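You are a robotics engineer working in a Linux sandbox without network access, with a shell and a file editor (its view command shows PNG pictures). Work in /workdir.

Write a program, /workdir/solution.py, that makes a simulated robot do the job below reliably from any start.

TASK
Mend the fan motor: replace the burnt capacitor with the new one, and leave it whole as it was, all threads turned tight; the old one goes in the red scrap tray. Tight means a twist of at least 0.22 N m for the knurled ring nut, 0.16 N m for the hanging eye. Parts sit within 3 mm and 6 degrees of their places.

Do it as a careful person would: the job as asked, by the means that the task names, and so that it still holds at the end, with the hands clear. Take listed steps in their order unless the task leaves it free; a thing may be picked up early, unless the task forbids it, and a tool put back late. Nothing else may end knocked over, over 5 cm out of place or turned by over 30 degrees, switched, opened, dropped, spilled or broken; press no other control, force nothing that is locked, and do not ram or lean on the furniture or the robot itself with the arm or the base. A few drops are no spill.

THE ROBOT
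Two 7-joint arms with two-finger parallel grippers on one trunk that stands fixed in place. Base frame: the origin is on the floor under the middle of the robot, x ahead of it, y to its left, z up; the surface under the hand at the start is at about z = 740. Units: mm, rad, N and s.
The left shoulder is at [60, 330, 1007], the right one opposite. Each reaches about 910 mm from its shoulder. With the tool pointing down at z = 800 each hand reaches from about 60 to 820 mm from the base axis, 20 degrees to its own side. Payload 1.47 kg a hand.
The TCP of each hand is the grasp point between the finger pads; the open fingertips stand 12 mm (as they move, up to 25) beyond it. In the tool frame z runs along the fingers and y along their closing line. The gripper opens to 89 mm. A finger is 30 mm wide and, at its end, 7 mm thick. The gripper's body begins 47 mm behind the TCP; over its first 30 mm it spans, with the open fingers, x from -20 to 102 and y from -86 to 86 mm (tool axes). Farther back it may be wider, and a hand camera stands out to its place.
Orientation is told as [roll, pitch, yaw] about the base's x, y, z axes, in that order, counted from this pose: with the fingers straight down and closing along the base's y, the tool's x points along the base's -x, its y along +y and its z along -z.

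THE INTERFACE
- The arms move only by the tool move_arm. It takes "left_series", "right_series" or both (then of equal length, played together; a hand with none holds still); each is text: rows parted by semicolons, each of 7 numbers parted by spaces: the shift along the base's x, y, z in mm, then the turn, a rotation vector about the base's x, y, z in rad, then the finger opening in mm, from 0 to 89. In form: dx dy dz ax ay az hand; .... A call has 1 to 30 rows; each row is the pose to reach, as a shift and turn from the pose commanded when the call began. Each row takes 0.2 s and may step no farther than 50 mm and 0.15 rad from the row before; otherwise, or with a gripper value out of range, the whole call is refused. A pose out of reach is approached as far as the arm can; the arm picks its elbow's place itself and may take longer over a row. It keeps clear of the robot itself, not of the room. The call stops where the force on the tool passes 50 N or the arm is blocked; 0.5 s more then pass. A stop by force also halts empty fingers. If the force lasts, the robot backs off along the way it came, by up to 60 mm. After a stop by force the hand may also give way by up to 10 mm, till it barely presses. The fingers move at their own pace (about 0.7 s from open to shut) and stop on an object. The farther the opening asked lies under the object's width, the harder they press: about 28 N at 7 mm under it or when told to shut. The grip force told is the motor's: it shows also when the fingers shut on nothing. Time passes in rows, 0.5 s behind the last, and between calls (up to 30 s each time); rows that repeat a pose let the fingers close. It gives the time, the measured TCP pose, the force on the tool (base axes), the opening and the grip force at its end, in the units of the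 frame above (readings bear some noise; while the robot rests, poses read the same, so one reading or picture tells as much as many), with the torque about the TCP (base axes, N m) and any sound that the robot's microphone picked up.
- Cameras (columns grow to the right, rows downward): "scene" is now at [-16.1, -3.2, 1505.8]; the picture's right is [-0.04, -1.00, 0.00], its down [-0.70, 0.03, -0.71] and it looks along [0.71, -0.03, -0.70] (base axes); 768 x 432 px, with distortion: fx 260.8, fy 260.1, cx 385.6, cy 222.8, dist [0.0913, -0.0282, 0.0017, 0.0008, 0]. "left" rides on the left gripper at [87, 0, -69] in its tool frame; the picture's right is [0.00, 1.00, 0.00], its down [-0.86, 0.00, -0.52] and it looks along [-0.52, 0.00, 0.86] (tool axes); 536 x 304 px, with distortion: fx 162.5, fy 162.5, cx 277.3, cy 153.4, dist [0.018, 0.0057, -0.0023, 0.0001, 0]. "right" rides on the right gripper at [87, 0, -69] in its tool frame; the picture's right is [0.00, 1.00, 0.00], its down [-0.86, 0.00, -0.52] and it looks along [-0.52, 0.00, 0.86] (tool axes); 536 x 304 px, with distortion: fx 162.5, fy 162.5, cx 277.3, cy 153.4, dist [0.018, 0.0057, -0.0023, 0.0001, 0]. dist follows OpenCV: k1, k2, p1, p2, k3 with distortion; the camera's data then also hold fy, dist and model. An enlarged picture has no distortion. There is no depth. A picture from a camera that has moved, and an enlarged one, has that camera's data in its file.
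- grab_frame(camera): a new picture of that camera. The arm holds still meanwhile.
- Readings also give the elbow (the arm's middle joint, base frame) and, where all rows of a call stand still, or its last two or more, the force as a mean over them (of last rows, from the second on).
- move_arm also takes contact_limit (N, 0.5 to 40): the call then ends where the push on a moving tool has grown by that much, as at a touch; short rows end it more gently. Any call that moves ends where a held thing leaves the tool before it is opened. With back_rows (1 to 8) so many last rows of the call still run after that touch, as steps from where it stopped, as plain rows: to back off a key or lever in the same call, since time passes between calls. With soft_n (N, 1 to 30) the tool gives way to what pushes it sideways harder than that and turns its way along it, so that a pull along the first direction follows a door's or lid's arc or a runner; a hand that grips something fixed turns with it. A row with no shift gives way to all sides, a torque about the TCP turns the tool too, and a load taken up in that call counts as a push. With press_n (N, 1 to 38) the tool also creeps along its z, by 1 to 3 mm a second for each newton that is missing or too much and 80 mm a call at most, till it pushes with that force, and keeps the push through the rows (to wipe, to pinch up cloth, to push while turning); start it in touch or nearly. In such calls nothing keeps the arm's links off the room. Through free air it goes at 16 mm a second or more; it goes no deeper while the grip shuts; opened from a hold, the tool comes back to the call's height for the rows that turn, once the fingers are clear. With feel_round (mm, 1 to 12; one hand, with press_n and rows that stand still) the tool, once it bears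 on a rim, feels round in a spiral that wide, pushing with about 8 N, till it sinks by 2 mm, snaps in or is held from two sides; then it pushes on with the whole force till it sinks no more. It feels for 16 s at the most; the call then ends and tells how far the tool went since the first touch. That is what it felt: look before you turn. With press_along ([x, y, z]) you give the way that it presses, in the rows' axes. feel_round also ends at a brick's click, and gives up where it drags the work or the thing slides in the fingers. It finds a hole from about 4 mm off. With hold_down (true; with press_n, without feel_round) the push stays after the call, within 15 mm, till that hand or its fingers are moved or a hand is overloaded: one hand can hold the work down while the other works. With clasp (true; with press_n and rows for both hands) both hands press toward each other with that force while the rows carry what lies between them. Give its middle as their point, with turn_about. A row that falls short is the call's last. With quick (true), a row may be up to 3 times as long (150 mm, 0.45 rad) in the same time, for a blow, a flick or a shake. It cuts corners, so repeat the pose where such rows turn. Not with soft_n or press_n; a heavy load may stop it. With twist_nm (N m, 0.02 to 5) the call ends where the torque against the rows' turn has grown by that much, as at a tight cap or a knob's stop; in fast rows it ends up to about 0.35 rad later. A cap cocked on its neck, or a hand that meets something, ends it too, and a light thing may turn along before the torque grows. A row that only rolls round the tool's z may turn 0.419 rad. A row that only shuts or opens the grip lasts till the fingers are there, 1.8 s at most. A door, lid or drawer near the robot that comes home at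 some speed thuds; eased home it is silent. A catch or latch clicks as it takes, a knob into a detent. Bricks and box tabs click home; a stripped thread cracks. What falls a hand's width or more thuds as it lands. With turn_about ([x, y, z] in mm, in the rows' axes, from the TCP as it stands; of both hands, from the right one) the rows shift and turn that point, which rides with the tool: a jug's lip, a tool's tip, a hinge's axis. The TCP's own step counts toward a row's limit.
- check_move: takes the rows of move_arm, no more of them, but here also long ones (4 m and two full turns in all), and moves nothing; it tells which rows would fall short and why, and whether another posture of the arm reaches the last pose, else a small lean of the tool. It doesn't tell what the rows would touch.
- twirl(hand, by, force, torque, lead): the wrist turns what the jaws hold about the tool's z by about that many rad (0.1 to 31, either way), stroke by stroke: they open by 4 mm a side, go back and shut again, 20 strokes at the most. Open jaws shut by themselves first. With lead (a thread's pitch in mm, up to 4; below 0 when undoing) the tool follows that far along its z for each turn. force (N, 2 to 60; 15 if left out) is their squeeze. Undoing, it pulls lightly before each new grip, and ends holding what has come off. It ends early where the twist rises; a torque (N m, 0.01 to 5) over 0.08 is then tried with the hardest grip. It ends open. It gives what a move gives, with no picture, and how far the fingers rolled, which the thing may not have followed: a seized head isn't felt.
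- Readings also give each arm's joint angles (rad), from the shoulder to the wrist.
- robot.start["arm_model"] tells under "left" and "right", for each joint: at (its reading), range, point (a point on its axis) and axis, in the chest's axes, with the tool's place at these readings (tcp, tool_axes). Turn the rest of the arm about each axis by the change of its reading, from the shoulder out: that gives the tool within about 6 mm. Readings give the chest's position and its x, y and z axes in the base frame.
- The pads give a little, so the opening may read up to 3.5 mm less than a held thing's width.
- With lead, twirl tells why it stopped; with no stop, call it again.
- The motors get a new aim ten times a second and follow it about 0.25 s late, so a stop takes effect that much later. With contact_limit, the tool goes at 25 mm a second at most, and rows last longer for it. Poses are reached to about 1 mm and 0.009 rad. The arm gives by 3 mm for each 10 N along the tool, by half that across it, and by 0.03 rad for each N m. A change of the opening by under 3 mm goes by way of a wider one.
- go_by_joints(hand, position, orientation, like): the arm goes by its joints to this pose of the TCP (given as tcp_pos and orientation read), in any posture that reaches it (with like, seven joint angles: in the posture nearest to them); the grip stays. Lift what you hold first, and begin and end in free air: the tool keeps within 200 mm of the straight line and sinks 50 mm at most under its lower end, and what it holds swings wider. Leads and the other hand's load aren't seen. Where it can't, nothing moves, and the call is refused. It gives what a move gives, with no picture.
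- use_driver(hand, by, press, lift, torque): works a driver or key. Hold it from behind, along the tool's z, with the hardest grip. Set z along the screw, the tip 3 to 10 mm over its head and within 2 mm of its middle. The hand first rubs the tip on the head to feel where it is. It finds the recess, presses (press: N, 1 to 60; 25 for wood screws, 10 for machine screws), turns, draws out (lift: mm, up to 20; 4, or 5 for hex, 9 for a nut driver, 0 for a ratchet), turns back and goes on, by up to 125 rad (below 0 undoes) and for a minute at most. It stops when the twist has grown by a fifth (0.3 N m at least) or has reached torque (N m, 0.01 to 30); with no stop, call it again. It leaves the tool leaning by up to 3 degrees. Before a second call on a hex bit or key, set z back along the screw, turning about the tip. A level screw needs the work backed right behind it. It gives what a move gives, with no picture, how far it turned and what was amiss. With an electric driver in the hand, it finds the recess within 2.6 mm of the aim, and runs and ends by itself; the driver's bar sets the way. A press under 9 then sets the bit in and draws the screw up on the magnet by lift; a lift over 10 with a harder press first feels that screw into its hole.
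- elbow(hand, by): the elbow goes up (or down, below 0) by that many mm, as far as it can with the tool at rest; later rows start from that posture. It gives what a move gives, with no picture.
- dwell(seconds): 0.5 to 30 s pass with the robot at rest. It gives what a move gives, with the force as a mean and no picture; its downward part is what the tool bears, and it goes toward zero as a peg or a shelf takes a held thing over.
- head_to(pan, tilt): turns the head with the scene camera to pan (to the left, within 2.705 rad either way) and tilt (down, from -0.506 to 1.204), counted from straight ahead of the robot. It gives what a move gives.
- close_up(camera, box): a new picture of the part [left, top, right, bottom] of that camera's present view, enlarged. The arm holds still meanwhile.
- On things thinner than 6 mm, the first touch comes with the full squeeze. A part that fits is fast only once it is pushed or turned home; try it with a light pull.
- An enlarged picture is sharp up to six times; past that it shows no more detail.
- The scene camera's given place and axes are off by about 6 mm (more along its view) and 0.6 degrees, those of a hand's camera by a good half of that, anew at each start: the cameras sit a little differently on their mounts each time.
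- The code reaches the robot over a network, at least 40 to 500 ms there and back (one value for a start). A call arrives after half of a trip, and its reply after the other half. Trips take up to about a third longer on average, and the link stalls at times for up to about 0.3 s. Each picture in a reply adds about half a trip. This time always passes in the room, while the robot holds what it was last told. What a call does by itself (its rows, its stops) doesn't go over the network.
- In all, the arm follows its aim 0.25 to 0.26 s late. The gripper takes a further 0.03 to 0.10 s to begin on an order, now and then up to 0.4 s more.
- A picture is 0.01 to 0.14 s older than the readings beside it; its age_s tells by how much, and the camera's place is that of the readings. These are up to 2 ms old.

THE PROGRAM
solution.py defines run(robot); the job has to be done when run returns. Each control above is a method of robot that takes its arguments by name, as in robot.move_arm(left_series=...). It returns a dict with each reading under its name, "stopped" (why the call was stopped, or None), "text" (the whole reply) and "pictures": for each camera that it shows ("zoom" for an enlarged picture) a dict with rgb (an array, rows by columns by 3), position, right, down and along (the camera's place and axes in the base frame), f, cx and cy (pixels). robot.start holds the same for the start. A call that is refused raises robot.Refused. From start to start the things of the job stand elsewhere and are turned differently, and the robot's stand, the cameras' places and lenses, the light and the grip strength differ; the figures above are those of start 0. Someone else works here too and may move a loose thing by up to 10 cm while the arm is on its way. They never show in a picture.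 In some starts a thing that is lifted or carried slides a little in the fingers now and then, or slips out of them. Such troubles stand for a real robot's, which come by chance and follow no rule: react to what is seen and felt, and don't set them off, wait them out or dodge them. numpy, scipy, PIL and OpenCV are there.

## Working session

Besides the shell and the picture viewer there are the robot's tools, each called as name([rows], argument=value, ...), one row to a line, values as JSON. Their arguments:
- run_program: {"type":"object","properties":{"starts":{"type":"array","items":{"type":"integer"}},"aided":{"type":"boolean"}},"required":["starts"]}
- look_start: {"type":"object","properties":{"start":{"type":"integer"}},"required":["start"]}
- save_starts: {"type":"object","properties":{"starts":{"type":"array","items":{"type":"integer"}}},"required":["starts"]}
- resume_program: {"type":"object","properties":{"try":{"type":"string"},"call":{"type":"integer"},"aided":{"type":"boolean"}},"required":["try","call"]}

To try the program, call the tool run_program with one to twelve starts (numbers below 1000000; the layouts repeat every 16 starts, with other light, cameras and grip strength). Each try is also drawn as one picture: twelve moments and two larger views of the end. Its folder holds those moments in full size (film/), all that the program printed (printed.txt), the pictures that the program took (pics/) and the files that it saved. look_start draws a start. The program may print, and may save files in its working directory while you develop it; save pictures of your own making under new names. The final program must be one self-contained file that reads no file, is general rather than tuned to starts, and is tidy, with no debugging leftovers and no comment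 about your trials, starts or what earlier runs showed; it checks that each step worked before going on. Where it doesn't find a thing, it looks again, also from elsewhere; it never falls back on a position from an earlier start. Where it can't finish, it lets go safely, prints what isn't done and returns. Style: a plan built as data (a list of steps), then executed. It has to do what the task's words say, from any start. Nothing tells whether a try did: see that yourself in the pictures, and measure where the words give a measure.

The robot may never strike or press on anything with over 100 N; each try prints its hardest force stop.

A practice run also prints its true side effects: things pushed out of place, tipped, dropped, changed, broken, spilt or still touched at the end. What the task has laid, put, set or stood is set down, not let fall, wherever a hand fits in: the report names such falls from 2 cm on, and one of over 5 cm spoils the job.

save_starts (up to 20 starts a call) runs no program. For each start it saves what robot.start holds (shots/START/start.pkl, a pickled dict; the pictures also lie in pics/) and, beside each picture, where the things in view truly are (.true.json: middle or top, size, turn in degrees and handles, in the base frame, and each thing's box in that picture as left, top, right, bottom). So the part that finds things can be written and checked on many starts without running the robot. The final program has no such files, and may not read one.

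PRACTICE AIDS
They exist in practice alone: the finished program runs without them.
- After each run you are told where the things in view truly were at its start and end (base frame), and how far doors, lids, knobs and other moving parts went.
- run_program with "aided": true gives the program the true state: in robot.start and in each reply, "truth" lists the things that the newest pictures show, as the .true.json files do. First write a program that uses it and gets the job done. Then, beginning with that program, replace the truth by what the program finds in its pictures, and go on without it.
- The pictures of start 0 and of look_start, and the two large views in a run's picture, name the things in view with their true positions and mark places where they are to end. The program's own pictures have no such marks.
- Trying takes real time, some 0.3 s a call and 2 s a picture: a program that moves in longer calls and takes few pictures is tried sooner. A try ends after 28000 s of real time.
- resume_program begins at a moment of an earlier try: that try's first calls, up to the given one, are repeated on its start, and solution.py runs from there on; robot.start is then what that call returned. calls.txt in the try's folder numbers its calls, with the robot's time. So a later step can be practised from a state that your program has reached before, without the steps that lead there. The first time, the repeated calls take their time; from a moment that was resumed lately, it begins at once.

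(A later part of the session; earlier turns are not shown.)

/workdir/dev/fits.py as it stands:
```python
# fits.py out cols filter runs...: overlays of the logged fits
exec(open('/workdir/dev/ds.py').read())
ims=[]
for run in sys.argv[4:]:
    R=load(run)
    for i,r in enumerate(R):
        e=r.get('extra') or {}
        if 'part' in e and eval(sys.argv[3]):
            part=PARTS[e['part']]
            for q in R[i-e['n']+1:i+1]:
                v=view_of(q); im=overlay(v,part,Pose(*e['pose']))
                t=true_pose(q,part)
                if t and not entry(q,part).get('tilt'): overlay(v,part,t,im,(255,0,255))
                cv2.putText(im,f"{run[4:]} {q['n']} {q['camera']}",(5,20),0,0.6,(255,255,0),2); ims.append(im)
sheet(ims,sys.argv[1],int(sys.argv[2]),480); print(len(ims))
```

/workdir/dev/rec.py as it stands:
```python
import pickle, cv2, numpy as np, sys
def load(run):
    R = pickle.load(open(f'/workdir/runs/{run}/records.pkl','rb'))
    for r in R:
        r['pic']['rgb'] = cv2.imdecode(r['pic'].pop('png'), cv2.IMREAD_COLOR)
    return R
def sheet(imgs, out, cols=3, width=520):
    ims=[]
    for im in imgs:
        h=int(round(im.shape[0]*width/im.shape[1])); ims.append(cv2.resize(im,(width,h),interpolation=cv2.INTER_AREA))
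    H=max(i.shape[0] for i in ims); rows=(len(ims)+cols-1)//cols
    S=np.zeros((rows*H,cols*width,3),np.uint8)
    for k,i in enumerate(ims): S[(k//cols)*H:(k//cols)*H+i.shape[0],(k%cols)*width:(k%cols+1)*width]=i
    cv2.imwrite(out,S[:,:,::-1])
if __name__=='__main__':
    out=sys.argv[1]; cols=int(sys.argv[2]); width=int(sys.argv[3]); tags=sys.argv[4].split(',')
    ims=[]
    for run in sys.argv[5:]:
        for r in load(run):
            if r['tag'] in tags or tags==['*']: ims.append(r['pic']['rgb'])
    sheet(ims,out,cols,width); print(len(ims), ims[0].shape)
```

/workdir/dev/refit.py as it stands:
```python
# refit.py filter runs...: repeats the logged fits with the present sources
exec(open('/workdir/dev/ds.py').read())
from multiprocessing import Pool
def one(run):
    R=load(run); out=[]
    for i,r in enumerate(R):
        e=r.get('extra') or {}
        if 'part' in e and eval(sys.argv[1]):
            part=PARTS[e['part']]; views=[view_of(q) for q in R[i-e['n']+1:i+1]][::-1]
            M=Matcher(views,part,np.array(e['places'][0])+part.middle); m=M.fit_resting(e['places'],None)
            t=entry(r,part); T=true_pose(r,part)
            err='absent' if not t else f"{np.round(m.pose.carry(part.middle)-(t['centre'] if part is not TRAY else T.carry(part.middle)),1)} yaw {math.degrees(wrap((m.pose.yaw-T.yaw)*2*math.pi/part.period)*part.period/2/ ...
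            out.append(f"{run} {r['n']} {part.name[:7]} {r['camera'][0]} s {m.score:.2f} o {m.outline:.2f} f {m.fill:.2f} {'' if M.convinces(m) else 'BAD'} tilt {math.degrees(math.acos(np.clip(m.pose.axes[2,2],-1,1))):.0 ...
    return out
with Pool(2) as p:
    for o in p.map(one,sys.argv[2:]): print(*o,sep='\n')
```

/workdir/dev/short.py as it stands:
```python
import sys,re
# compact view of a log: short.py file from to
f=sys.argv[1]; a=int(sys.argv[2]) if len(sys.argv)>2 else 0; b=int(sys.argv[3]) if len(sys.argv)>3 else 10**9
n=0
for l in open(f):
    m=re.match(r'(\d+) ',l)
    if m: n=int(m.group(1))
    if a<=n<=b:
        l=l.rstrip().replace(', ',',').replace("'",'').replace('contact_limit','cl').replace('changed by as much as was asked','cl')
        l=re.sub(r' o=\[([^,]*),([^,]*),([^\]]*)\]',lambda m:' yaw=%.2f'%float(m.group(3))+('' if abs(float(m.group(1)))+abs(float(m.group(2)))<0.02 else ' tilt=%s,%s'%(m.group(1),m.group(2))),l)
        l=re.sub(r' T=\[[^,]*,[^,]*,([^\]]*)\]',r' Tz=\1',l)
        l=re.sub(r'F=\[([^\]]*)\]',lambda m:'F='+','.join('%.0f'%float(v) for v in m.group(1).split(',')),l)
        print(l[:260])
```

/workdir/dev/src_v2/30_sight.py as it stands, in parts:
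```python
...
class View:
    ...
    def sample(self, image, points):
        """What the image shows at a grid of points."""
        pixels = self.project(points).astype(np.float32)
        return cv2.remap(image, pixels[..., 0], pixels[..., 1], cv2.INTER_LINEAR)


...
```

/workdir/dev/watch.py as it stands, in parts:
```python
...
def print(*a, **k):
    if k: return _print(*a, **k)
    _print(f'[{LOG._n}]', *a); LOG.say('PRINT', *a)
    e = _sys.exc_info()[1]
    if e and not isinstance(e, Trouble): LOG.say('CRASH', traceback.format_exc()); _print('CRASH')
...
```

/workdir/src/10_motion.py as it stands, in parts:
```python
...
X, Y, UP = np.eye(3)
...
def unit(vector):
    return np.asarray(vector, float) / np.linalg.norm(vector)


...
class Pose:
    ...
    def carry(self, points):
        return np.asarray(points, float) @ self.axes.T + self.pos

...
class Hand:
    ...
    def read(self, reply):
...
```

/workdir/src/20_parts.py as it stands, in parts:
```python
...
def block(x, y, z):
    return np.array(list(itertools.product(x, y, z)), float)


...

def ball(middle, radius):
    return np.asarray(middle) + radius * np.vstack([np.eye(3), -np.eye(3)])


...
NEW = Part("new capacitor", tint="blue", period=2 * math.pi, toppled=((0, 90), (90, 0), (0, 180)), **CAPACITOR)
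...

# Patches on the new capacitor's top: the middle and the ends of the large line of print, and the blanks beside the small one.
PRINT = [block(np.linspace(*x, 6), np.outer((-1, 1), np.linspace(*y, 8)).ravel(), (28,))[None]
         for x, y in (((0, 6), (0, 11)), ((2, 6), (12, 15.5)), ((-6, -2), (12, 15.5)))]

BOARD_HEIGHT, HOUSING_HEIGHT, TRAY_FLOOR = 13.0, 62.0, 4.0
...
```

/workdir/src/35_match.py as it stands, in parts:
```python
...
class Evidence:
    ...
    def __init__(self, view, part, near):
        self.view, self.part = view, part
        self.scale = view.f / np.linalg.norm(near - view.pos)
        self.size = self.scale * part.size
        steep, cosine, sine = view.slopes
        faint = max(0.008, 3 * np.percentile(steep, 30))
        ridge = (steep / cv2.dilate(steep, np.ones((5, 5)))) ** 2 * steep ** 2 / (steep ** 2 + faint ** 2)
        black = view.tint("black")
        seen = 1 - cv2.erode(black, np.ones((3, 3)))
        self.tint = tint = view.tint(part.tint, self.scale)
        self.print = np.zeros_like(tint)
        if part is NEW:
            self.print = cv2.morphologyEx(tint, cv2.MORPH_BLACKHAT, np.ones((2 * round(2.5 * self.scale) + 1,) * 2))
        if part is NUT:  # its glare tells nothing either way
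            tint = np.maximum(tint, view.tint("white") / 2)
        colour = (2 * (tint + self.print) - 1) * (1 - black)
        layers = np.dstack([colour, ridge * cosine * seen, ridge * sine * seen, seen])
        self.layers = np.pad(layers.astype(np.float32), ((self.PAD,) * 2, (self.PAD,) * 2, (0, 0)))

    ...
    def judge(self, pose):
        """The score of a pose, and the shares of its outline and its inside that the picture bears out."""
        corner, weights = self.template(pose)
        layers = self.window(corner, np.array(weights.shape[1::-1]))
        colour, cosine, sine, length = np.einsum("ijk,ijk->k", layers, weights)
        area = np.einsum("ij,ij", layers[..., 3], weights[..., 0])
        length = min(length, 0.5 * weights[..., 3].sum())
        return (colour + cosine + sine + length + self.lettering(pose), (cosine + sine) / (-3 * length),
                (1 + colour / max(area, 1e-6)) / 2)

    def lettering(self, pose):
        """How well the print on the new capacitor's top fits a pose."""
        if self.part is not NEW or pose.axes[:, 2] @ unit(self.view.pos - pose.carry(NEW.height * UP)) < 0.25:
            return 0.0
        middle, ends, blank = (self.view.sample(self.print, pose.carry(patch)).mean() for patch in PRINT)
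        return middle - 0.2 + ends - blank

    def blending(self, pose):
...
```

```bash
cd /workdir && python3 dev/digest.py runs/025_start{26,46,57} | cut -c1-190; for r in 50 54 55; do grep '^   #' runs/025_start$r/log.txt | awk '/INJECT canopy/{f=1} f' | grep -v SIGHT | head -5 | cut -c1-200; done; python3 - <<'EOF'
import sys; sys.path.insert(0,'/workdir/dev')
from rec import *
ims=[]
for run,n0 in (('025_start50',184),('025_start54',179),('025_start55',177),('025_start26',300)):
    R=[r for r in load(run) if r['n']>n0]
    ims+= [r['pic']['rgb'] for r in R[:3]]
    if run!='025_start26': ims+=[next(r['pic']['rgb'] for r in R if r['camera']=='scene')]
    print([t for t in R[0]['truth'] if t['name']=='canopy'])
sheet(ims,'/tmp/a.png',4,480)
EOF
```

```text
== 025_start26
   157 INJECT ring nut at [516. 392. 765.]
   179 INJECT canopy at [612. 450. 847.]
   185 FIT canopy 2 views [535.5,589.7,799.6] tilt 90 score 0.60 o 0.40 f 0.91 GOOD ERR [17.3,-19.1,21.6] yaw -6 true tilt 180 at [543.0,580.0,778.0]
   189 FIT canopy 2 views [551.2,571.5,808.0] tilt 135 score 0.98 o 0.44 f 0.90 GOOD ERR [-6.4,14.0,3.1] yaw 1 true tilt 180 at [543.0,580.0,778.0]
   193 FIT canopy 2 views [551.9,569.8,808.0] tilt 135 score 1.21 o 0.42 f 0.91 GOOD ERR [-1.9,14.4,3.1] yaw 7 true tilt 180 at [543.0,580.0,778.0]
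   206 INJECT clip at [468. 200. 765.]
   224 INJECT burnt capacitor at [586.  80. 865.]
   307 FIT canopy 2 views [554.6,579.2,808.0] tilt 135 score 1.09 o 0.45 f 0.92 GOOD ERR [-15.1,-3.8,3.1] yaw 4 true tilt 180 at [543.0,580.0,778.0]
   311 FIT canopy 2 views [551.7,588.5,808.0] tilt 135 score 1.19 o 0.41 f 0.92 GOOD ERR [-12.0,-8.8,3.1] yaw -7 true tilt 180 at [543.0,580.0,778.0]
   315 Trouble: the fingers met something at the canopy.
   394 Not done: put on the canopy; screw on the ring nut and tighten it; screw on the hanging eye and tighte
== 025_start46
   140 INJECT ring nut at [625. 111. 892.]
   152 FIT ring nut 2 views [582.9,-109.1,740.2] tilt 0 score 2.26 o 0.89 f 0.89 GOOD ERR [-0.1,-0.1,0.2] yaw -5 true tilt 180 at [583.0,-109.0,746.0]
   160 NATURAL Trouble: the canopy slipped out of the fingers.
   161 FORCE 161 t=304.2 l [5: 0.0516 0.0171 68.6 0.0035 -0.0106 -0 0] p=
   162 Trouble: the left hand did not get to its goal.
   179 INJECT canopy at [550. 255. 901.]
   228 Trouble: the canopy is nowhere to be seen.
   385 Not done: lift off the canopy; find the socket; pull off the clip; lay the burnt capacitor in the scra
== 025_start57
   172 NATURAL Trouble: the canopy slipped out of the fingers.
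   173 FORCE 173 t=385.9 l [5: -0.099 0.0507 64.3 0.007 -0.0099 -0 0] p=[
   174 Trouble: the left hand did not get to its goal.
   213 INJECT clip at [589. 173. 854.]
   218 FIT clip 2 views [613.5,200.1,833.9] tilt 178 score 0.83 o 0.74 f 0.60 GOOD ERR [-1.1,0.1,-4.1] yaw 1 true tilt 0 at [614.0,200.0,822.0]
   245 INJECT burnt capacitor at [552. 181. 881.]
   322 INJECT new capacitor at [539. -46. 779.]
   423 INJECT canopy at [497. 292. 845.]
   428 FIT canopy 2 views [500.9,273.0,753.3] tilt 0 score 0.87 o 0.39 f 0.90 GOOD ERR [7.9,-0.0,6.3] yaw -2 true tilt 7 at [493.0,273.0,785.0]
   432 FIT canopy 2 views [491.3,271.3,740.3] tilt 0 score 0.90 o 0.41 f 0.96 GOOD ERR [-1.7,-1.7,-6.7] yaw 7 true tilt 7 at [493.0,273.0,785.0]
   436 FIT canopy 2 views [491.8,275.5,740.3] tilt 0 score 0.88 o 0.39 f 0.91 BAD ERR [-1.2,2.5,-6.7] yaw 3 true tilt 7 at [493.0,273.0,785.0]
   441 FIT canopy 2 views [494.2,278.2,740.3] tilt 0 score 0.89 o 0.43 f 0.89 GOOD ERR [1.2,5.2,-6.7] yaw -4 true tilt 7 at [493.0,273.0,785.0]
   656 The fan motor is mended.
   # INJECT canopy at [564.  94. 925.]
   # PRINT Trouble: the canopy slipped out of the fingers.
   # FIT canopy 2 views [563.8, 58.6, 802.2] tilt 0 levels [740.0, 753.0, 802.0] score 1.54 o 0.32 f 1.00 BAD ERR [-21.2, -19.4, -29.8] yaw 7 true tilt 46 at [585.0, 78.0, 870.0] cpu 9.9
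   # FIT canopy 2 views [545.8, 28.2, 870.1] tilt 135 levels [740.0, 802.0] score 0.79 o 0.21 f 0.88 BAD ERR [-13.3, -42.9, -26.8] yaw -3 true tilt 46 at [585.0, 78.0, 870.0] cpu 5.6
   # FIT canopy 2 views [595.1, 21.8, 870.1] tilt 135 levels [740.0, 753.0, 802.0] score 0.87 o 0.16 f 0.95 BAD ERR [2.8, -30.3, -26.8] yaw -2 true tilt 46 at [585.0, 78.0, 870.0] cpu 6.7
   # INJECT canopy at [617. 291. 928.]
   # PRINT Trouble: the canopy slipped out of the fingers.
   # FIT canopy 2 views [637.4, 237.1, 869.9] tilt 135 levels [740.0, 753.0, 802.0] score 1.73 o 0.29 f 0.93 BAD ERR [8.9, 10.8, -28.0] yaw -4 true tilt 44 at [616.0, 250.0, 871.0] cpu 9.9
   # FIT canopy 2 views [613.8, 238.2, 876.9] tilt 135 levels [740.0, 802.0, 802.0, 809.0] score 0.93 o 0.28 f 0.96 BAD ERR [24.4, -8.3, -21.0] yaw 6 true tilt 44 at [616.0, 250.0, 871.0] cpu 5.4
   # FIT canopy 2 views [659.6, 276.0, 740.0] tilt 0 levels [740.0, 753.0] score 0.40 o 0.36 f 0.88 BAD ERR [43.6, 26.0, -93.0] yaw -4 true tilt 44 at [616.0, 250.0, 871.0] cpu 5.6
   # INJECT canopy at [585. 245. 925.]
   # PRINT Trouble: the canopy slipped out of the fingers.
   # FIT canopy 2 views [606.7, 230.6, 802.2] tilt 0 levels [740.0, 753.0, 802.0] score 1.10 o 0.27 f 0.86 BAD ERR [40.7, 26.6, -30.8] yaw -2 true tilt 45 at [566.0, 204.0, 871.0] cpu 8.8
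   # FIT canopy 2 views [567.8, 200.7, 870.1] tilt 135 levels [740.0, 802.0, 802.0, 809.0] score 1.18 o 0.39 f 0.98 BAD ERR [28.7, -2.3, -27.8] yaw 4 true tilt 45 at [566.0, 204.0, 871.0] cpu 5.5
   # FIT canopy 2 views [854.4, 228.6, 808.1] tilt 135 levels [740.0] score 0.13 o 0.21 f 0.65 BAD ERR [261.5, 22.9, -89.8] yaw 6 true tilt 45 at [566.0, 204.0, 871.0] cpu 3.7
[{'name': 'canopy', 'centre': [585.0, 78.0, 870.0], 'size': [119.0, 119.0, 76.0], 'yaw': -117.0, 'tilt': 46, 'foot_top_z': [785.0, 956.0]}]
[{'name': 'canopy', 'centre': [616.0, 250.0, 871.0], 'size': [119.0, 119.0, 76.0], 'yaw': -88.0, 'tilt': 44, 'foot_top_z': [801.0, 941.0]}]
[{'name': 'canopy', 'centre': [566.0, 204.0, 871.0], 'size': [119.0, 119.0, 76.0], 'yaw': -92.0, 'tilt': 45, 'foot_top_z': [800.0, 942.0]}]
[{'name': 'canopy', 'centre': [543.0, 580.0, 778.0], 'size': [119.0, 119.0, 76.0], 'yaw': 122.0, 'tilt': 180, 'foot_top_z': [740.0, 816.0]}]
```

View /tmp/a.png

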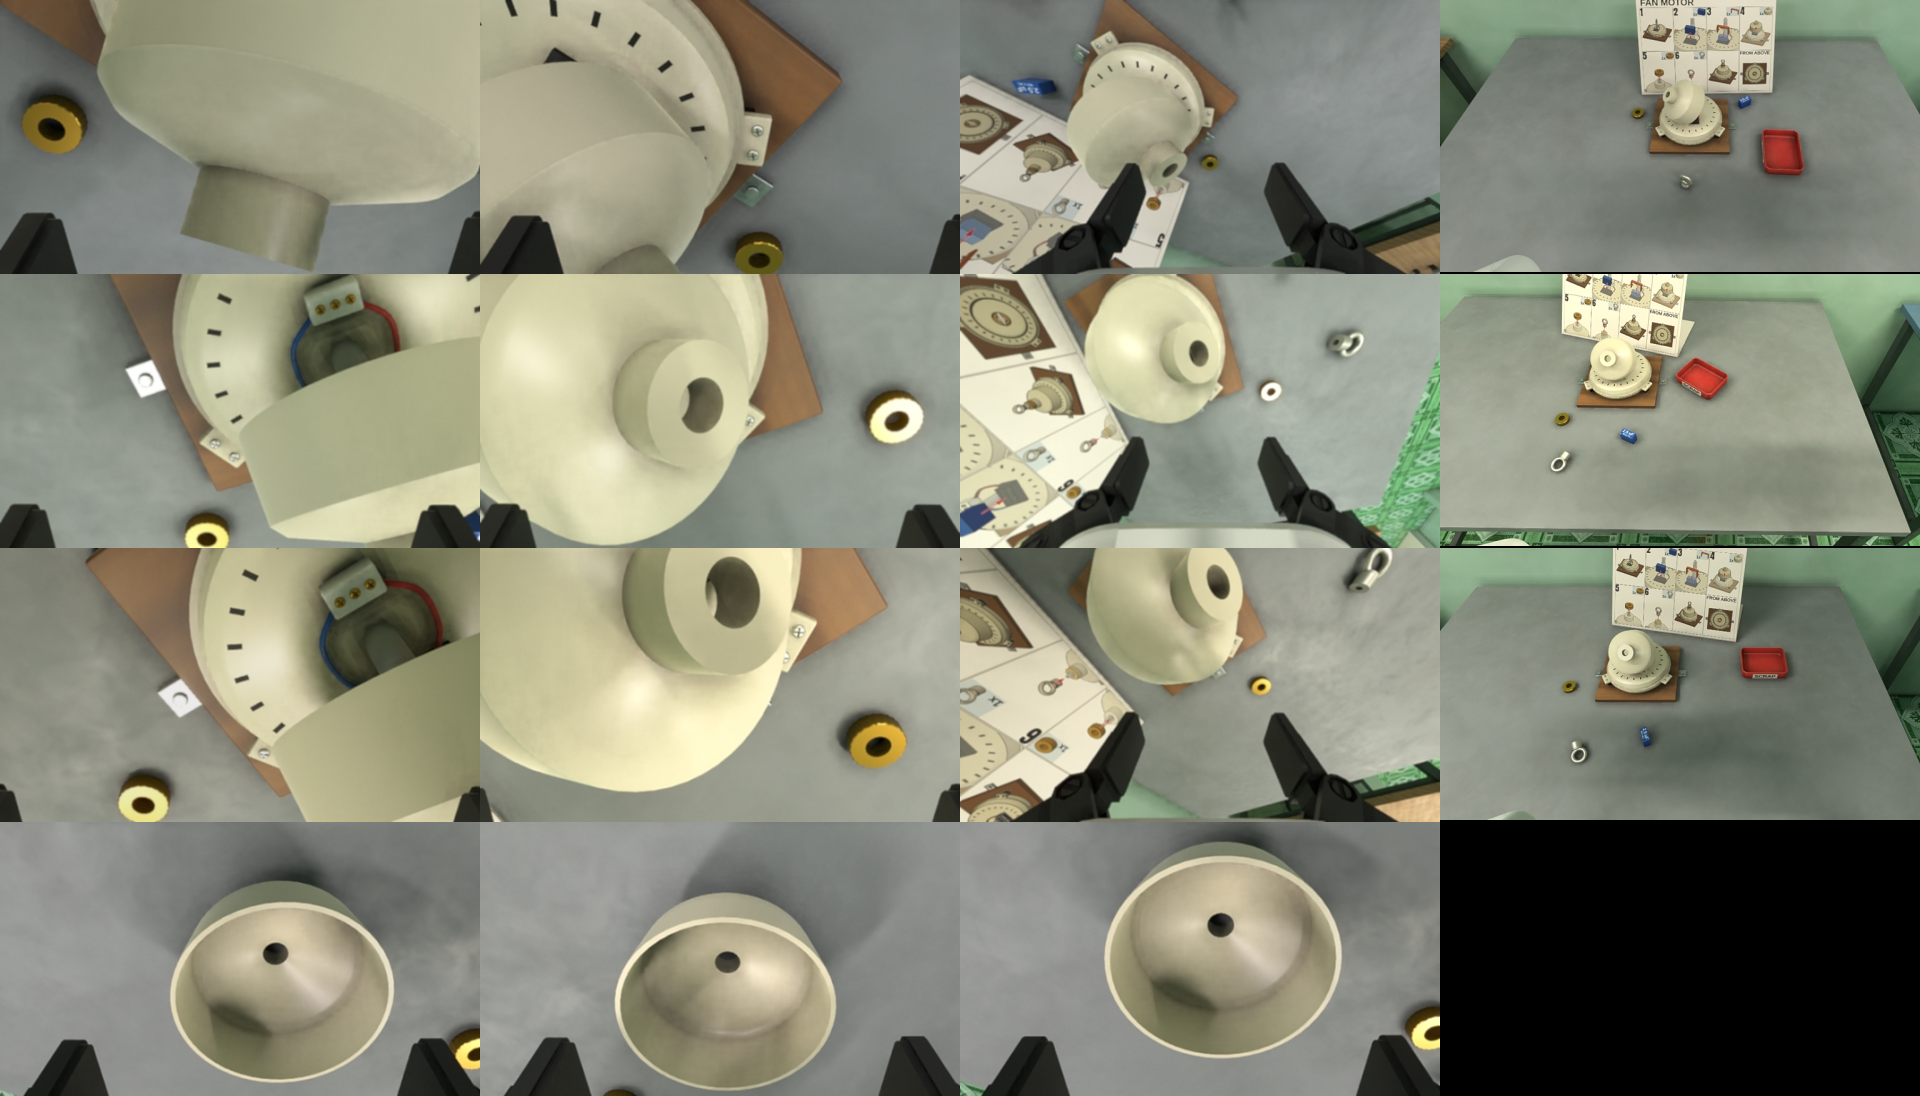

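```bash
cd /workdir && python3 dev/short.py runs/025_start46/log.txt 155 178 | grep -v close_up| cut -c1-200; python3 dev/short.py runs/025_start57/log.txt 169 176 | cut -c1-200
```

```text
155 t=295.2 l [7: 0.552 -1.18 -30.3 0.0021 0.0049 0.0033 58]{cl: 8} p=[649.9,199.5,918.8] yaw=0.79 F=0,0,0 Tz=-0.01 op=58.1 j7=-1.99
156 t=297.2 l [7: 0.252 0.317 -33.6 -0.0064 -0.0035 -0.0027 58]{cl: 8} p=[651.0,199.3,885.6] yaw=0.79 F=-0,1,0 Tz=-0.01 op=58.1 j7=-1.99
157 t=298.0 l [1: -0.679 0.414 -0.333 0.0034 0.0034 -0.0014 58] p=[650.0,199.7,885.2] yaw=0.79 F=1,0,0 Tz=-0.01 op=58.1 j7=-1.99
158 t=299.1 l [1: 0 0 0 0 0 0 0] p=[650.2,200.2,885.3] yaw=0.79 F=0,-1,0 Tz=-0.01 op=39.4 j7=-1.99
159 t=300.9 l [6: 0 0 9 0 0 0 0] p=[650.1,199.7,894.3] yaw=0.79 F=2,0,-1 Tz=0.03 op=39.4 j7=-1.99
160 t=302.5 l [5: 0.331 0.269 41 0 0 0 0] p=[650.1,199.8,921.9] yaw=0.79 F=10,-3,-15 Tz=0.04 op=7.5 j7=-2.00
   # PRINT Trouble: the canopy slipped out of the fingers.
161 t=304.2 l [5: 0.0516 0.0171 68.6 0.0035 -0.0106 -0 0] p=[650.8,199.9,922.6] yaw=0.79 tilt=0.024,0.045 F=4,-1,0 Tz=0.02 op=7.5 j7=-2.01 STOP row 5 passed its limit at 51 N (the readings
162 t=305.2 l [1: 0 0 0 0 0 0 22] p=[649.8,199.8,923.8] yaw=0.79 tilt=0.031,0.052 F=0,-2,0 Tz=0.03 op=22.4 j7=-2.02
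   # PRINT Trouble: the left hand did not get to its goal.
163 t=306.1 l [1: 0 0 31 0 0 0 22] p=[649.0,199.8,954.3] yaw=0.79 tilt=0.031,0.053 F=0,0,0 Tz=-0.03 op=22.4 j7=-2.02
164 t=308.2 l [7: 1.15 0.0171 36.2 -0.0085 -0.0624 -0.79 22] p=[650.9,200.2,990.7] yaw=-0.00 F=1,-0,1 Tz=0.02 op=22.4 j7=-2.77
165 t=309.1 l [1: 0 0 0 0 0 0 22] p=[650.9,200.2,990.7] yaw=0.00 F=-0,0,1 Tz=-0.01 op=22.4 j7=-2.76
166 t=315.7 l [30: -0 -0 -96 0 0 0 22]{cl: 4.0} p=[650.8,199.8,903.4] yaw=0.00 F=0,0,1 Tz=-0.01 op=22.4 j7=-2.73 STOP row 30 cl; the
167 t=317.5 l [6: 0 0 0 0 0 0 22]{press_n: 4.0} p=[650.9,199.7,903.3] yaw=0.00 F=-1,0,4 Tz=0.06 op=22.4 j7=-2.73
168 t=318.5 l [2: 0 0 20 0 0 0 22] p=[650.6,199.6,920.5] yaw=0.00 F=0,-0,1 Tz=0.02 op=22.4 j7=-2.74
   # TOP canopy -0.2 snapped False
169 t=319.9 l [1: 0 0 33.1 0 0 0 58] p=[651.1,199.3,953.6] yaw=0.00 F=-0,0,0 Tz=-0.04 op=58.1 j7=-2.75
170 t=321.7 l [6: -0.948 0.517 -0.137 0.0003 0.0046 0.783 58] p=[650.0,200.5,953.6] yaw=0.78 F=0,1,0 Tz=0.02 op=58.1 j7=-2.01
171 t=323.7 l [7: 0.152 -0.683 -34.1 0 0.0028 -0.0007 58]{cl: 8} p=[650.2,200.1,919.6] yaw=0.78 F=-0,-1,0 Tz=-0.01 op=58.1 j7=-2.00
172 t=325.7 l [7: -0.0484 -0.283 -34.6 -0 -0.0071 0.0013 58]{cl: 8} p=[649.9,200.1,885.3] yaw=0.78 F=0,-0,-0 Tz=-0.03 op=58.1 j7=-1.99
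173 t=327.5 l [1: 0 0 0 0 0 0 0] p=[650.1,200.3,885.0] yaw=0.78 F=-0,-1,-0 Tz=-0.03 op=39.1 j7=-1.99
174 t=329.3 l [6: 0 0 9 0 0 0 0] p=[650.7,200.0,893.1] yaw=0.78 F=-0,0,-2 Tz=-0.02 op=39.1 j7=-1.99
175 t=330.9 l [5: -0.333 0.0311 42.1 0 0 0 0] p=[649.7,198.4,936.6] yaw=0.78 F=0,1,-1 Tz=-0.04 op=39.1 j7=-2.00
176 t=332.7 l [5: -28.6 8.09 36.6 0 0 0 0] p=[621.2,207.6,972.4] yaw=0.78 F=0,1,-0 Tz=-0.01 op=39.1 j7=-2.03
177 t=334.1 l [4: -2.08 -0.676 32.8 0 0 0 0] p=[618.8,206.1,1005.3] yaw=0.78 F=1,-0,-1 Tz=0.0 op=39.1 j7=-2.04
   # SET canopy [420.0,344.0,740.2] yaw 0.52
178 t=335.0 l [1: 0 0 5.76 0 0 0 0] p=[618.9,206.6,1010.6] yaw=0.78 F=-1,0,-0 Tz=-0.02 op=39.1 j7=-2.04
169 t=376.9 l [1: 0.401 0.841 0.166 -0.0034 -0.0011 -0.0011 58] p=[649.9,199.2,885.4] yaw=0.78 F=1,-1,0 Tz=0.0 op=57.8 j7=-1.99
170 t=379.1 l [1: 0 0 0 0 0 0 0] p=[649.9,199.2,885.5] yaw=0.78 F=-0,0,-1 Tz=-0.01 op=39.3 j7=-1.99
171 t=381.3 l [6: 0 0 9 0 0 0 0] p=[650.5,199.3,894.9] yaw=0.78 F=-1,0,-1 Tz=0.03 op=39.3 j7=-1.99
172 t=383.3 l [5: -0.901 0.205 40.6 0 0 0 0] p=[649.9,199.4,926.3] yaw=0.78 F=10,-2,-8 Tz=-0.06 op=7.2 j7=-2.00
   # PRINT Trouble: the canopy slipped out of the fingers.
173 t=385.9 l [5: -0.099 0.0507 64.3 0.007 -0.0099 -0 0] p=[650.8,199.8,927.1] yaw=0.78 tilt=0.033,0.057 F=4,-1,-0 Tz=-0.02 op=7.2 j7=-2.01 STOP row 5 the arm was blocked (hand on something out
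174 t=387.3 l [1: 0 0 0 0 0 0 22] p=[650.0,199.7,928.1] yaw=0.78 tilt=0.04,0.063 F=0,-0,-0 Tz=-0.01 op=21.9 j7=-2.01
   # PRINT Trouble: the left hand did not get to its goal.
175 t=388.7 l [1: 0 0 27.1 0 0 0 22] p=[649.6,199.9,956.7] yaw=0.79 tilt=0.036,0.058 F=-1,0,0 Tz=0.0 op=22.5 j7=-2.02
176 t=391.1 l [7: 0.201 -0.449 33.9 -0.0114 -0.0691 -0.783 22] p=[649.6,198.8,988.6] yaw=-0.01 F=-1,0,-0 Tz=0.0 op=22.5 j7=-2.76
```

```bash
cd /workdir && python3 dev/digest.py runs/025_start{29,30,34,35,41,51} | grep -v INJECT | cut -c1-170; grep '^   #' runs/025_start29/log.txt | awk '/INJECT new/{f=1} /mount clip/{f=0} f' | grep -v 'SIGHT\|FIT' | cut -c1-120
```

```text
== 025_start29
   274 FIT scrap tray 1 views [694.2,-261.1,740.2] tilt 0 score 2.16 o 0.72 f 0.79 GOOD ERR [14.2,-1.1,0.2] yaw -0
   304 FIT new capacitor 2 views [533.2,-22.7,749.2] tilt 90 score 2.12 o 0.51 f 0.94 GOOD ERR [0.8,0.9,0.2] yaw 180 true tilt 90 at [522.0,-33.0,749.0]
   308 FIT new capacitor 2 views [532.7,-23.2,749.2] tilt 90 score 2.37 o 0.62 f 0.96 GOOD ERR [0.2,0.5,0.2] yaw 180 true tilt 90 at [522.0,-33.0,749.0]
   355 FIT new capacitor 2 views [435.8,-104.1,768.2] tilt 180 score 1.64 o 0.59 f 0.88 GOOD 
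   384 FIT new capacitor 2 views [437.1,-118.2,768.2] tilt 180 score 1.54 o 0.54 f 0.88 GOOD 
   413 FIT new capacitor 2 views [436.3,-120.8,768.2] tilt 180 score 1.69 o 0.62 f 0.88 GOOD 
   422 Trouble: the fingers cannot get at the new capacitor.
   442 FIT new capacitor 2 views [436.1,-121.6,768.2] tilt 180 score 1.59 o 0.58 f 0.88 GOOD 
   495 FIT new capacitor 2 views [436.1,-119.9,740.2] tilt 0 score 1.48 o 0.59 f 0.87 GOOD 
   520 FIT new capacitor 2 views [618.4,99.2,806.2] tilt 0 score 1.57 o 0.63 f 0.89 GOOD 
   533 Trouble: the new capacitor did not go home.
   537 FIT new capacitor 2 views [404.0,39.6,740.2] tilt 0 score 1.39 o 0.62 f 0.82 GOOD 
   562 FIT new capacitor 2 views [618.8,99.1,806.2] tilt 0 score 1.69 o 0.79 f 0.92 GOOD ERR [-0.2,0.1,0.2] yaw -179 true tilt 180 at [619.0,99.0,820.0]
   575 Trouble: the new capacitor did not go home.
   579 FIT new capacitor 2 views [405.9,40.7,768.2] tilt 180 score 1.49 o 0.54 f 0.86 GOOD ERR [-0.1,0.7,0.2] yaw -179 true tilt 180 at [406.0,40.0,754.0]
   903 The fan motor is mended.
== 025_start30
   576 The fan motor is mended.
== 025_start34
   517 The fan motor is mended.
== 025_start35
   158 FIT ring nut 2 views [697.7,257.2,740.2] tilt 0 score 0.48 o 0.59 f 0.57 GOOD ERR [4.7,7.2,-1.8] yaw 0 true tilt 7 at [693.0,250.0,748.0]
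   311 FIT new capacitor 2 views [560.9,58.5,749.2] tilt 90 score 1.54 o 0.44 f 0.81 GOOD ERR [-0.4,0.4,0.2] yaw -180 true tilt 90 at [571.0,48.0,749.0]
   316 FIT new capacitor 2 views [560.8,58.5,749.2] tilt 90 score 2.20 o 0.62 f 0.91 GOOD ERR [-0.3,0.5,0.2] yaw -179 true tilt 90 at [571.0,48.0,749.0]
   332 FIT new capacitor 2 views [418.1,69.6,749.2] tilt 90 score 1.97 o 0.69 f 0.79 GOOD ERR [-0.3,0.1,0.2] yaw -180 true tilt 90 at [422.0,56.0,749.0]
   347 FIT new capacitor 2 views [420.2,55.4,768.2] tilt 180 score 1.58 o 0.56 f 0.88 GOOD ERR [0.2,-0.6,0.2] yaw -180 true tilt 180 at [420.0,56.0,754.0]
   620 The fan motor is mended.
== 025_start41
   228 FIT scrap tray 1 views [691.9,-160.3,740.1] tilt 0 score 1.75 o 0.64 f 0.69 GOOD ERR [11.9,-0.3,0.1] yaw 1
   623 The fan motor is mended.
== 025_start51
   37 FIT scrap tray 1 views [731.3,-251.6,740.3] tilt 0 score 2.40 o 0.66 f 0.78 GOOD ERR [1.3,8.4,0.3] yaw -0
   248 FIT scrap tray 1 views [738.8,-259.5,740.3] tilt 0 score 1.37 o 0.57 f 0.67 GOOD ERR [8.8,0.5,0.3] yaw -0
   254 FIT scrap tray 1 views [742.1,-251.5,740.3] tilt 0 score 2.44 o 0.82 f 0.73 GOOD ERR [12.1,8.5,0.3] yaw -0
   570 The fan motor is mended.
   # INJECT new capacitor at [509. -10. 789.]
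   # PRINT Trouble: the new capacitor slipped out of the fingers.
   # PICK new capacitor left tool [-21.1, -0.0, 28.2] lean 0.57 width 38 tipping 1.57
   # SET new capacitor [436.0, -104.0, 740.2] yaw -2.41
   # PICK new capacitor left tool [18.6, -0.0, -2.2] lean 0.57 width 38 tipping 1.57
   # SET new capacitor [430.2, -110.4, 749.3] yaw 0.75
   # PICK new capacitor left tool [-21.1, 0.0, 28.2] lean 0.57 width 38 tipping 1.57
   # SET new capacitor [436.0, -104.0, 740.2] yaw 0.76
   # PICK new capacitor left tool [18.6, -0.0, -2.2] lean 0.57 width 38 tipping 1.57
   # SET new capacitor [430.0, -110.2, 749.3] yaw 0.78
   # PICK new capacitor left tool [-21.1, 0.0, 28.2] lean 0.57 width 38 tipping 1.57
   # SET new capacitor [436.0, -120.0, 740.2] yaw 0.80
   # PICK new capacitor left tool [18.6, -0.0, -2.2] lean 0.57 width 38 tipping 1.57
   # SET new capacitor [429.7, -125.9, 749.2] yaw 0.81
   # PICK new capacitor left tool [-21.1, 0.0, 28.2] lean 0.57 width 38 tipping 1.57
   # SET new capacitor [436.0, -120.0, 740.2] yaw 0.82
   # PICK new capacitor left tool [18.6, -0.0, -2.2] lean 0.57 width 38 tipping 1.57
   # SET new capacitor [429.5, -125.7, 749.3] yaw 0.83
   # PRINT Trouble: the fingers cannot get at the new capacitor.
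   # PICK new capacitor left tool [-21.1, 0.0, 28.2] lean 0.57 width 38 tipping 1.57
   # SET new capacitor [436.0, -120.0, 740.2] yaw 0.84
   # PICK new capacitor left tool [18.6, -0.0, -2.2] lean 0.57 width 38 tipping 1.57
   # SET new capacitor [429.3, -125.6, 749.2] yaw 0.84
   # PICK new capacitor left tool [-21.1, -0.0, 28.2] lean 0.57 width 38 tipping 1.57
   # SET new capacitor [436.0, -120.0, 740.2] yaw 0.85
   # PICK new capacitor left tool [18.6, -0.0, -2.2] lean 0.57 width 38 tipping 1.57
   # SET new capacitor [429.1, -125.3, 749.2] yaw 0.87
   # PICK new capacitor left tool [-21.1, -0.0, 28.2] lean 0.57 width 38 tipping 1.57
   # SET new capacitor [436.0, -120.0, 740.2] yaw 0.87
   # PICK new capacitor left tool [0.0, 0.0, 35.0] lean 0.00 width 38 tipping 0.00
   # OFFERED new capacitor [-0.4, -0.8, -0.1]
   # TOP new capacitor -0.2 snapped False
   # SET new capacitor [404.0, 40.0, 740.2] yaw 0.52
   # PRINT Trouble: the new capacitor did not go home.
   # PICK new capacitor left tool [0.0, 0.0, 35.0] lean 0.00 width 38 tipping 0.00
   # OFFERED new capacitor [-1.3, -0.8, 0.2]
   # TOP new capacitor -0.4 snapped False
   # SET new capacitor [404.0, 40.0, 740.2] yaw 0.54
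   # PRINT Trouble: the new capacitor did not go home.
   # PICK new capacitor left tool [18.6, -0.0, -2.2] lean 0.57 width 38 tipping 1.57
   # SET new capacitor [400.1, 47.1, 749.4] yaw 0.53
   # PICK new capacitor left tool [-21.1, -0.0, 28.2] lean 0.57 width 38 tipping 1.57
   # SET new capacitor [372.0, 40.0, 740.2] yaw 1.06
   # PICK new capacitor left tool [0.0, 0.0, 35.0] lean 0.00 width 38 tipping 0.00
   # OFFERED new capacitor [0.3, -0.3, -0.0]
   # TOP new capacitor -1.2 snapped True
```

```bash
cd /workdir && OMP_NUM_THREADS=1 python3 dev/fits.py /tmp/a.png 4 "e['part']=='new capacitor' and (run[-2:],r['n']) in [('29',304),('29',308),('29',355),('29',495),('29',579),('35',311),('35',316),('35',332)]" 025_start29 025_start35
```

```text
16
```

View /tmp/a.png

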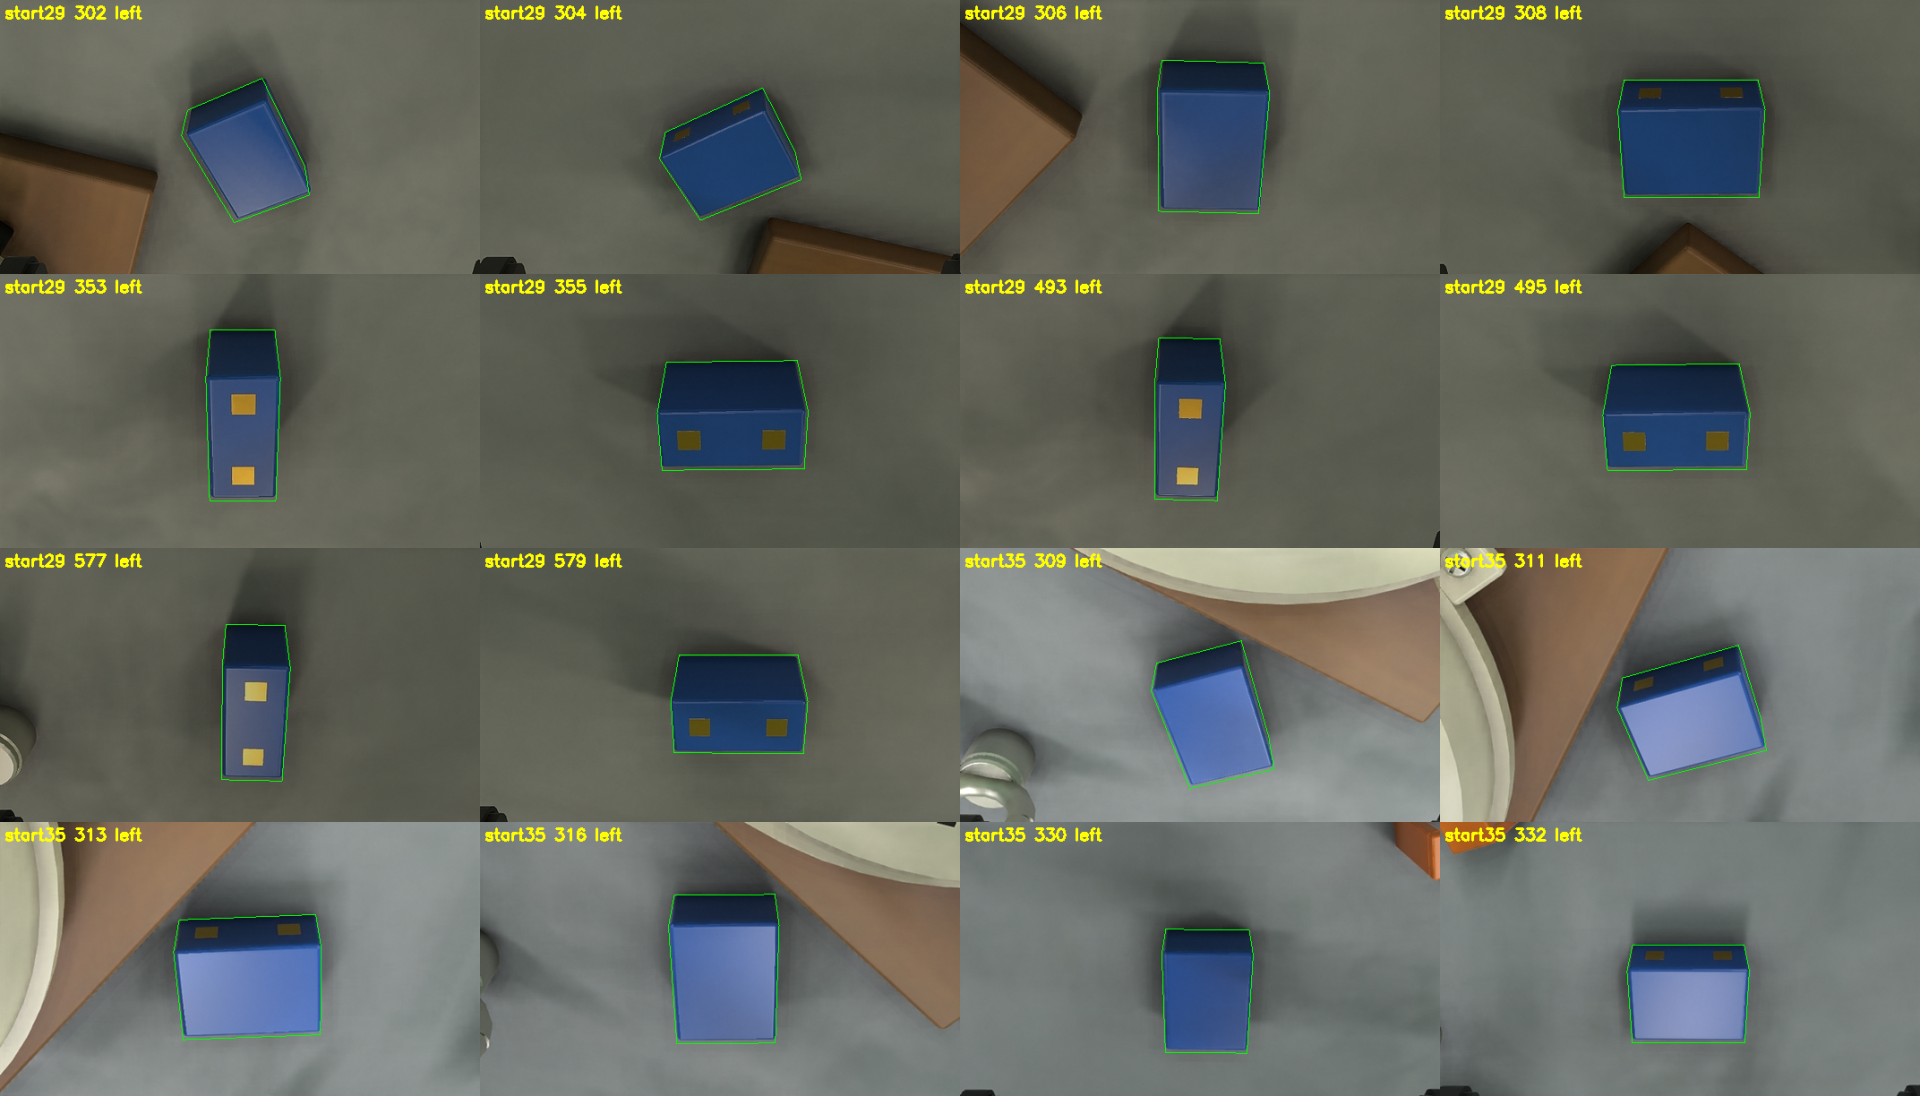

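```bash
cd /workdir && cat > dev/ed.py <<'EOF'
def edit(p,*pairs):
    p='/workdir/'+p; s=open(p).read()
    for a,b in pairs:
        assert s.count(a)==1,(p,a,s.count(a))
        s=s.replace(a,b)
    open(p,'w').write(s)
EOF
python3 - <<'EOF'
exec(open('/workdir/dev/ed.py').read())
edit('src/20_parts.py',('''# Patches on the new capacitor's top: the middle and the ends of the large line of print, and the blanks beside the small one.
PRINT = [block(np.linspace(*x, 6), np.outer((-1, 1), np.linspace(*y, 8)).ravel(), (28,))[None]
         for x, y in (((0, 6), (0, 11)), ((2, 6), (12, 15.5)), ((-6, -2), (12, 15.5)))]
''','''# The new capacitor has two lines of print on top and two contacts underneath. For each of these faces: the way it
# looks, its height, and its patches that are marked (1) or blank (-1), as ranges of x and of y to either side.
MARKINGS = [(1, 28, [(1, (0, 6), (0, 6)), (1, (2, 6), (12, 15.5)), (-1, (-6, -2), (12, 15.5))]),
            (-1, 0, [(1, (-1.5, 1.5), (8.5, 11.5)), (-1, (-6, 6), (0, 5)), (-1, (4.5, 7), (7, 15)), (-1, (-7, -4.5), (7, 15))])]
'''),
('''def ball(middle, radius):''','''def twin_patches(x, y, z):
    return block(np.linspace(*x, 6), np.outer((-1, 1), np.linspace(*y, 8)).ravel(), (z,))[None]


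def ball(middle, radius):'''))
edit('src/35_match.py',('''    def lettering(self, pose):
        """How well the print on the new capacitor's top fits a pose."""
        if self.part is not NEW or pose.axes[:, 2] @ unit(self.view.pos - pose.carry(NEW.height * UP)) < 0.25:
            return 0.0
        middle, ends, blank = (self.view.sample(self.print, pose.carry(patch)).mean() for patch in PRINT)
        return middle - 0.2 + ends - blank
''','''    def markings(self, pose):
        """How well the marks on the new capacitor fit a pose."""
        for side, z, marks in MARKINGS if self.part is NEW else ():
            if side * pose.axes[:, 2] @ unit(self.view.pos - pose.carry(z * UP)) > 0.25:
                shares = [sign * self.view.sample(self.marks, pose.carry(twin_patches(x, y, z))).mean() for sign, x, y in marks]
                return sum(shares) - 0.2
        return 0.0
'''),
("self.lettering(pose)","self.markings(pose)"),
("self.print = np.zeros_like(tint)","self.marks = np.zeros_like(tint)"),
("self.print = cv2.morphologyEx(tint, cv2.MORPH_BLACKHAT, np.ones((2 * round(2.5 * self.scale) + 1,) * 2))","self.marks = cv2.morphologyEx(tint, cv2.MORPH_BLACKHAT, np.ones((2 * round(3.5 * self.scale) + 1,) * 2))"),
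("(tint + self.print)","(tint + self.marks)"))
edit('src/20_parts.py',("def twin_patches(x, y, z):","@cache\ndef twin_patches(x, y, z):"))
EOF
time OMP_NUM_THREADS=1 python3 dev/refit.py "e['part']=='new capacitor' and (entry(r,NEW) is None or entry(r,NEW).get('tilt') or r['n']%3==0)" 025_start29 025_start35 023_start48 025_start30 025_start41 025_start51 025_start57 023_start49 | cut -c5-140 | sed 's/new cap //; s/  */ /g'
```

```text
start29 288 l s 2.46 o 0.62 f 0.97 tilt 0 [0.5 0. 0.2] yaw 1 truetilt 0
start29 298 l s -0.36 o 0.15 f 0.25 BAD tilt 90 [40.3 95.6 72.2] yaw -25 truetilt 90
start29 304 l s 2.42 o 0.56 f 0.95 tilt 90 [-0.2 0.2 0.2] yaw -1 truetilt 90
start29 308 l s 2.57 o 0.62 f 0.96 tilt 90 [0.2 0.5 0.2] yaw -0 truetilt 90
start29 323 l s 2.62 o 0.58 f 0.96 tilt 180 [ 0.7 -0. 0.2] yaw 1 truetilt 180
start29 339 l s 2.07 o 0.61 f 0.97 tilt 90 [-0.1 0.3 0.2] yaw -180 truetilt 90
start29 355 l s 2.64 o 0.59 f 0.96 tilt 180 absent
start29 369 l s 1.97 o 0.62 f 0.96 tilt 90 [-1.1 -1.1 0.2] yaw 180 truetilt 90
start29 384 l s 2.51 o 0.54 f 0.96 tilt 180 absent
start29 399 l s 1.92 o 0.62 f 0.97 tilt 90 [ 0.5 -0.3 0.2] yaw -179 truetilt 90
start29 413 l s 2.62 o 0.62 f 0.95 tilt 180 absent
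start29 426 l s 1.93 o 0.56 f 0.96 tilt 90 [0.3 0.2 0.2] yaw -180 truetilt 90
start29 442 l s 2.54 o 0.58 f 0.96 tilt 180 absent
start29 456 l s 1.98 o 0.61 f 0.96 tilt 90 [0.2 0.7 0.2] yaw -180 truetilt 90
start29 469 l s 2.44 o 0.54 f 0.95 tilt 180 [-0.2 0.5 0.2] yaw 0 truetilt 180
start29 481 l s 1.98 o 0.58 f 0.96 tilt 90 [0.2 0.7 0.2] yaw -179 truetilt 90
start29 495 l s 2.50 o 0.59 f 0.94 tilt 180 absent
start29 520 l s 2.30 o 0.58 f 0.93 tilt 180 absent
start29 537 l s 2.26 o 0.57 f 0.91 tilt 180 absent
start29 562 l s 2.74 o 0.79 f 0.97 tilt 180 [-0.2 0.1 0.2] yaw -179 truetilt 180
start29 579 l s 2.34 o 0.54 f 0.94 tilt 180 [-0.1 0.6 0.2] yaw -179 truetilt 180
start29 591 l s 2.13 o 0.64 f 0.91 tilt 90 [-0.3 -0.5 0.2] yaw 0 truetilt 90
start35 282 l s 2.44 o 0.63 f 0.95 tilt 0 [-0.5 -0.6 0.2] yaw 1 truetilt 0
start35 297 l s 1.45 o 0.59 f 0.76 tilt 0 [-0.3 -0.3 0.2] yaw -0 truetilt 0
start35 307 l s 1.00 o 0.54 f 0.93 tilt 0 [ 3. -2.9 5.2] yaw 0 truetilt 90
start35 311 l s 1.75 o 0.48 f 0.81 tilt 90 [0. 0.1 0.2] yaw -0 truetilt 90
start35 316 l s 2.40 o 0.63 f 0.92 tilt 90 [-0.2 0.4 0.2] yaw 1 truetilt 90
start35 332 l s 2.13 o 0.70 f 0.80 tilt 90 [-0.2 -0. 0.2] yaw -0 truetilt 90
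start35 347 l s 2.56 o 0.56 f 0.95 tilt 180 [ 0.2 -0.6 0.2] yaw -180 truetilt 180
start35 359 l s 2.54 o 0.63 f 0.96 tilt 90 [-0.1 0.3 0.2] yaw 1 truetilt 90
start48 36 l s 2.33 o 0.51 f 0.95 tilt 0 [0.1 0.2 0.3] yaw -0 truetilt 0
start48 246 l s 2.12 o 0.55 f 0.93 tilt 90 [-0.3 -1.2 0.3] yaw 1 truetilt 90
start48 250 l s 1.65 o 0.47 f 0.94 tilt 90 [-0. -1.1 0.3] yaw -178 truetilt 90
start48 262 l s 1.40 o 0.55 f 0.81 tilt 90 [0.9 0.6 0.3] yaw -180 truetilt 90
start48 266 l s 2.11 o 0.52 f 0.90 tilt 90 [ 0.4 -0.6 0.3] yaw 178 truetilt 90
start48 270 l s 2.16 o 0.64 f 0.96 tilt 90 [-0.2 -0.2 0.3] yaw -180 truetilt 90
start48 283 l s 2.33 o 0.54 f 0.95 tilt 90 [ 0.3 -0.5 0.3] yaw 180 truetilt 90
start48 298 l s 2.55 o 0.54 f 0.95 tilt 180 [-0.1 -0.3 0.3] yaw 1 truetilt 180
start48 324 l s 3.01 o 0.93 f 0.98 tilt 180 absent
start48 328 l s 2.59 o 0.63 f 0.96 tilt 180 absent
start48 344 l s 2.80 o 0.66 f 0.96 tilt 180 [ 0.6 -0.7 0.3] yaw 0 truetilt 180
start48 358 l s 2.60 o 0.68 f 0.96 tilt 90 [ 1. -0.1 0.3] yaw 0 truetilt 90
start48 372 l s 2.37 o 0.64 f 0.95 tilt 0 [-0.3 -0.3 0.3] yaw 1 truetilt 0
start30 282 l s -0.64 o 0.23 f 0.00 BAD tilt 90 [-73.6 63.6 5.1] yaw -26 truetilt 0
start30 288 l s 1.65 o 0.54 f 0.81 tilt 0 [ 0.7 -0.1 0.1] yaw 0 truetilt 0
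start41 33 l s 2.43 o 0.60 f 0.96 tilt 0 [ 0.4 -0.6 0.1] yaw 1 truetilt 0
start41 267 l s -0.63 o 0.23 f 0.02 BAD tilt 90 [ 60.6 174. 23.1] yaw -27 truetilt 90
start41 273 l s 2.45 o 0.69 f 0.96 tilt 90 [ 0.4 -0.8 0.1] yaw 0 truetilt 90
start41 277 l s 2.62 o 0.72 f 0.97 tilt 90 [0.4 0.1 0.1] yaw 0 truetilt 90
start51 261 l s 2.39 o 0.63 f 0.95 tilt 0 [-0.6 -0.7 0.3] yaw 0 truetilt 0
start57 315 l s 2.54 o 0.66 f 0.96 tilt 0 [-0.4 0.3 0.3] yaw 1 truetilt 0
start57 327 l s -0.51 o 0.04 f 0.00 BAD tilt 90 [ 97.2 104.6 5.3] yaw -55 truetilt 0
start57 333 l s 2.19 o 0.54 f 0.93 tilt 0 [0.8 0.2 0.3] yaw -1 truetilt 0
start49 33 l s 2.47 o 0.60 f 0.96 tilt 0 [-0.6 0.6 0.1] yaw 1 truetilt 0
start49 282 l s 2.53 o 0.67 f 0.96 tilt 0 [-0. 0.4 0.1] yaw 0 truetilt 0
real	2m36.277s
user	4m47.351s
sys	0m1.025s
```

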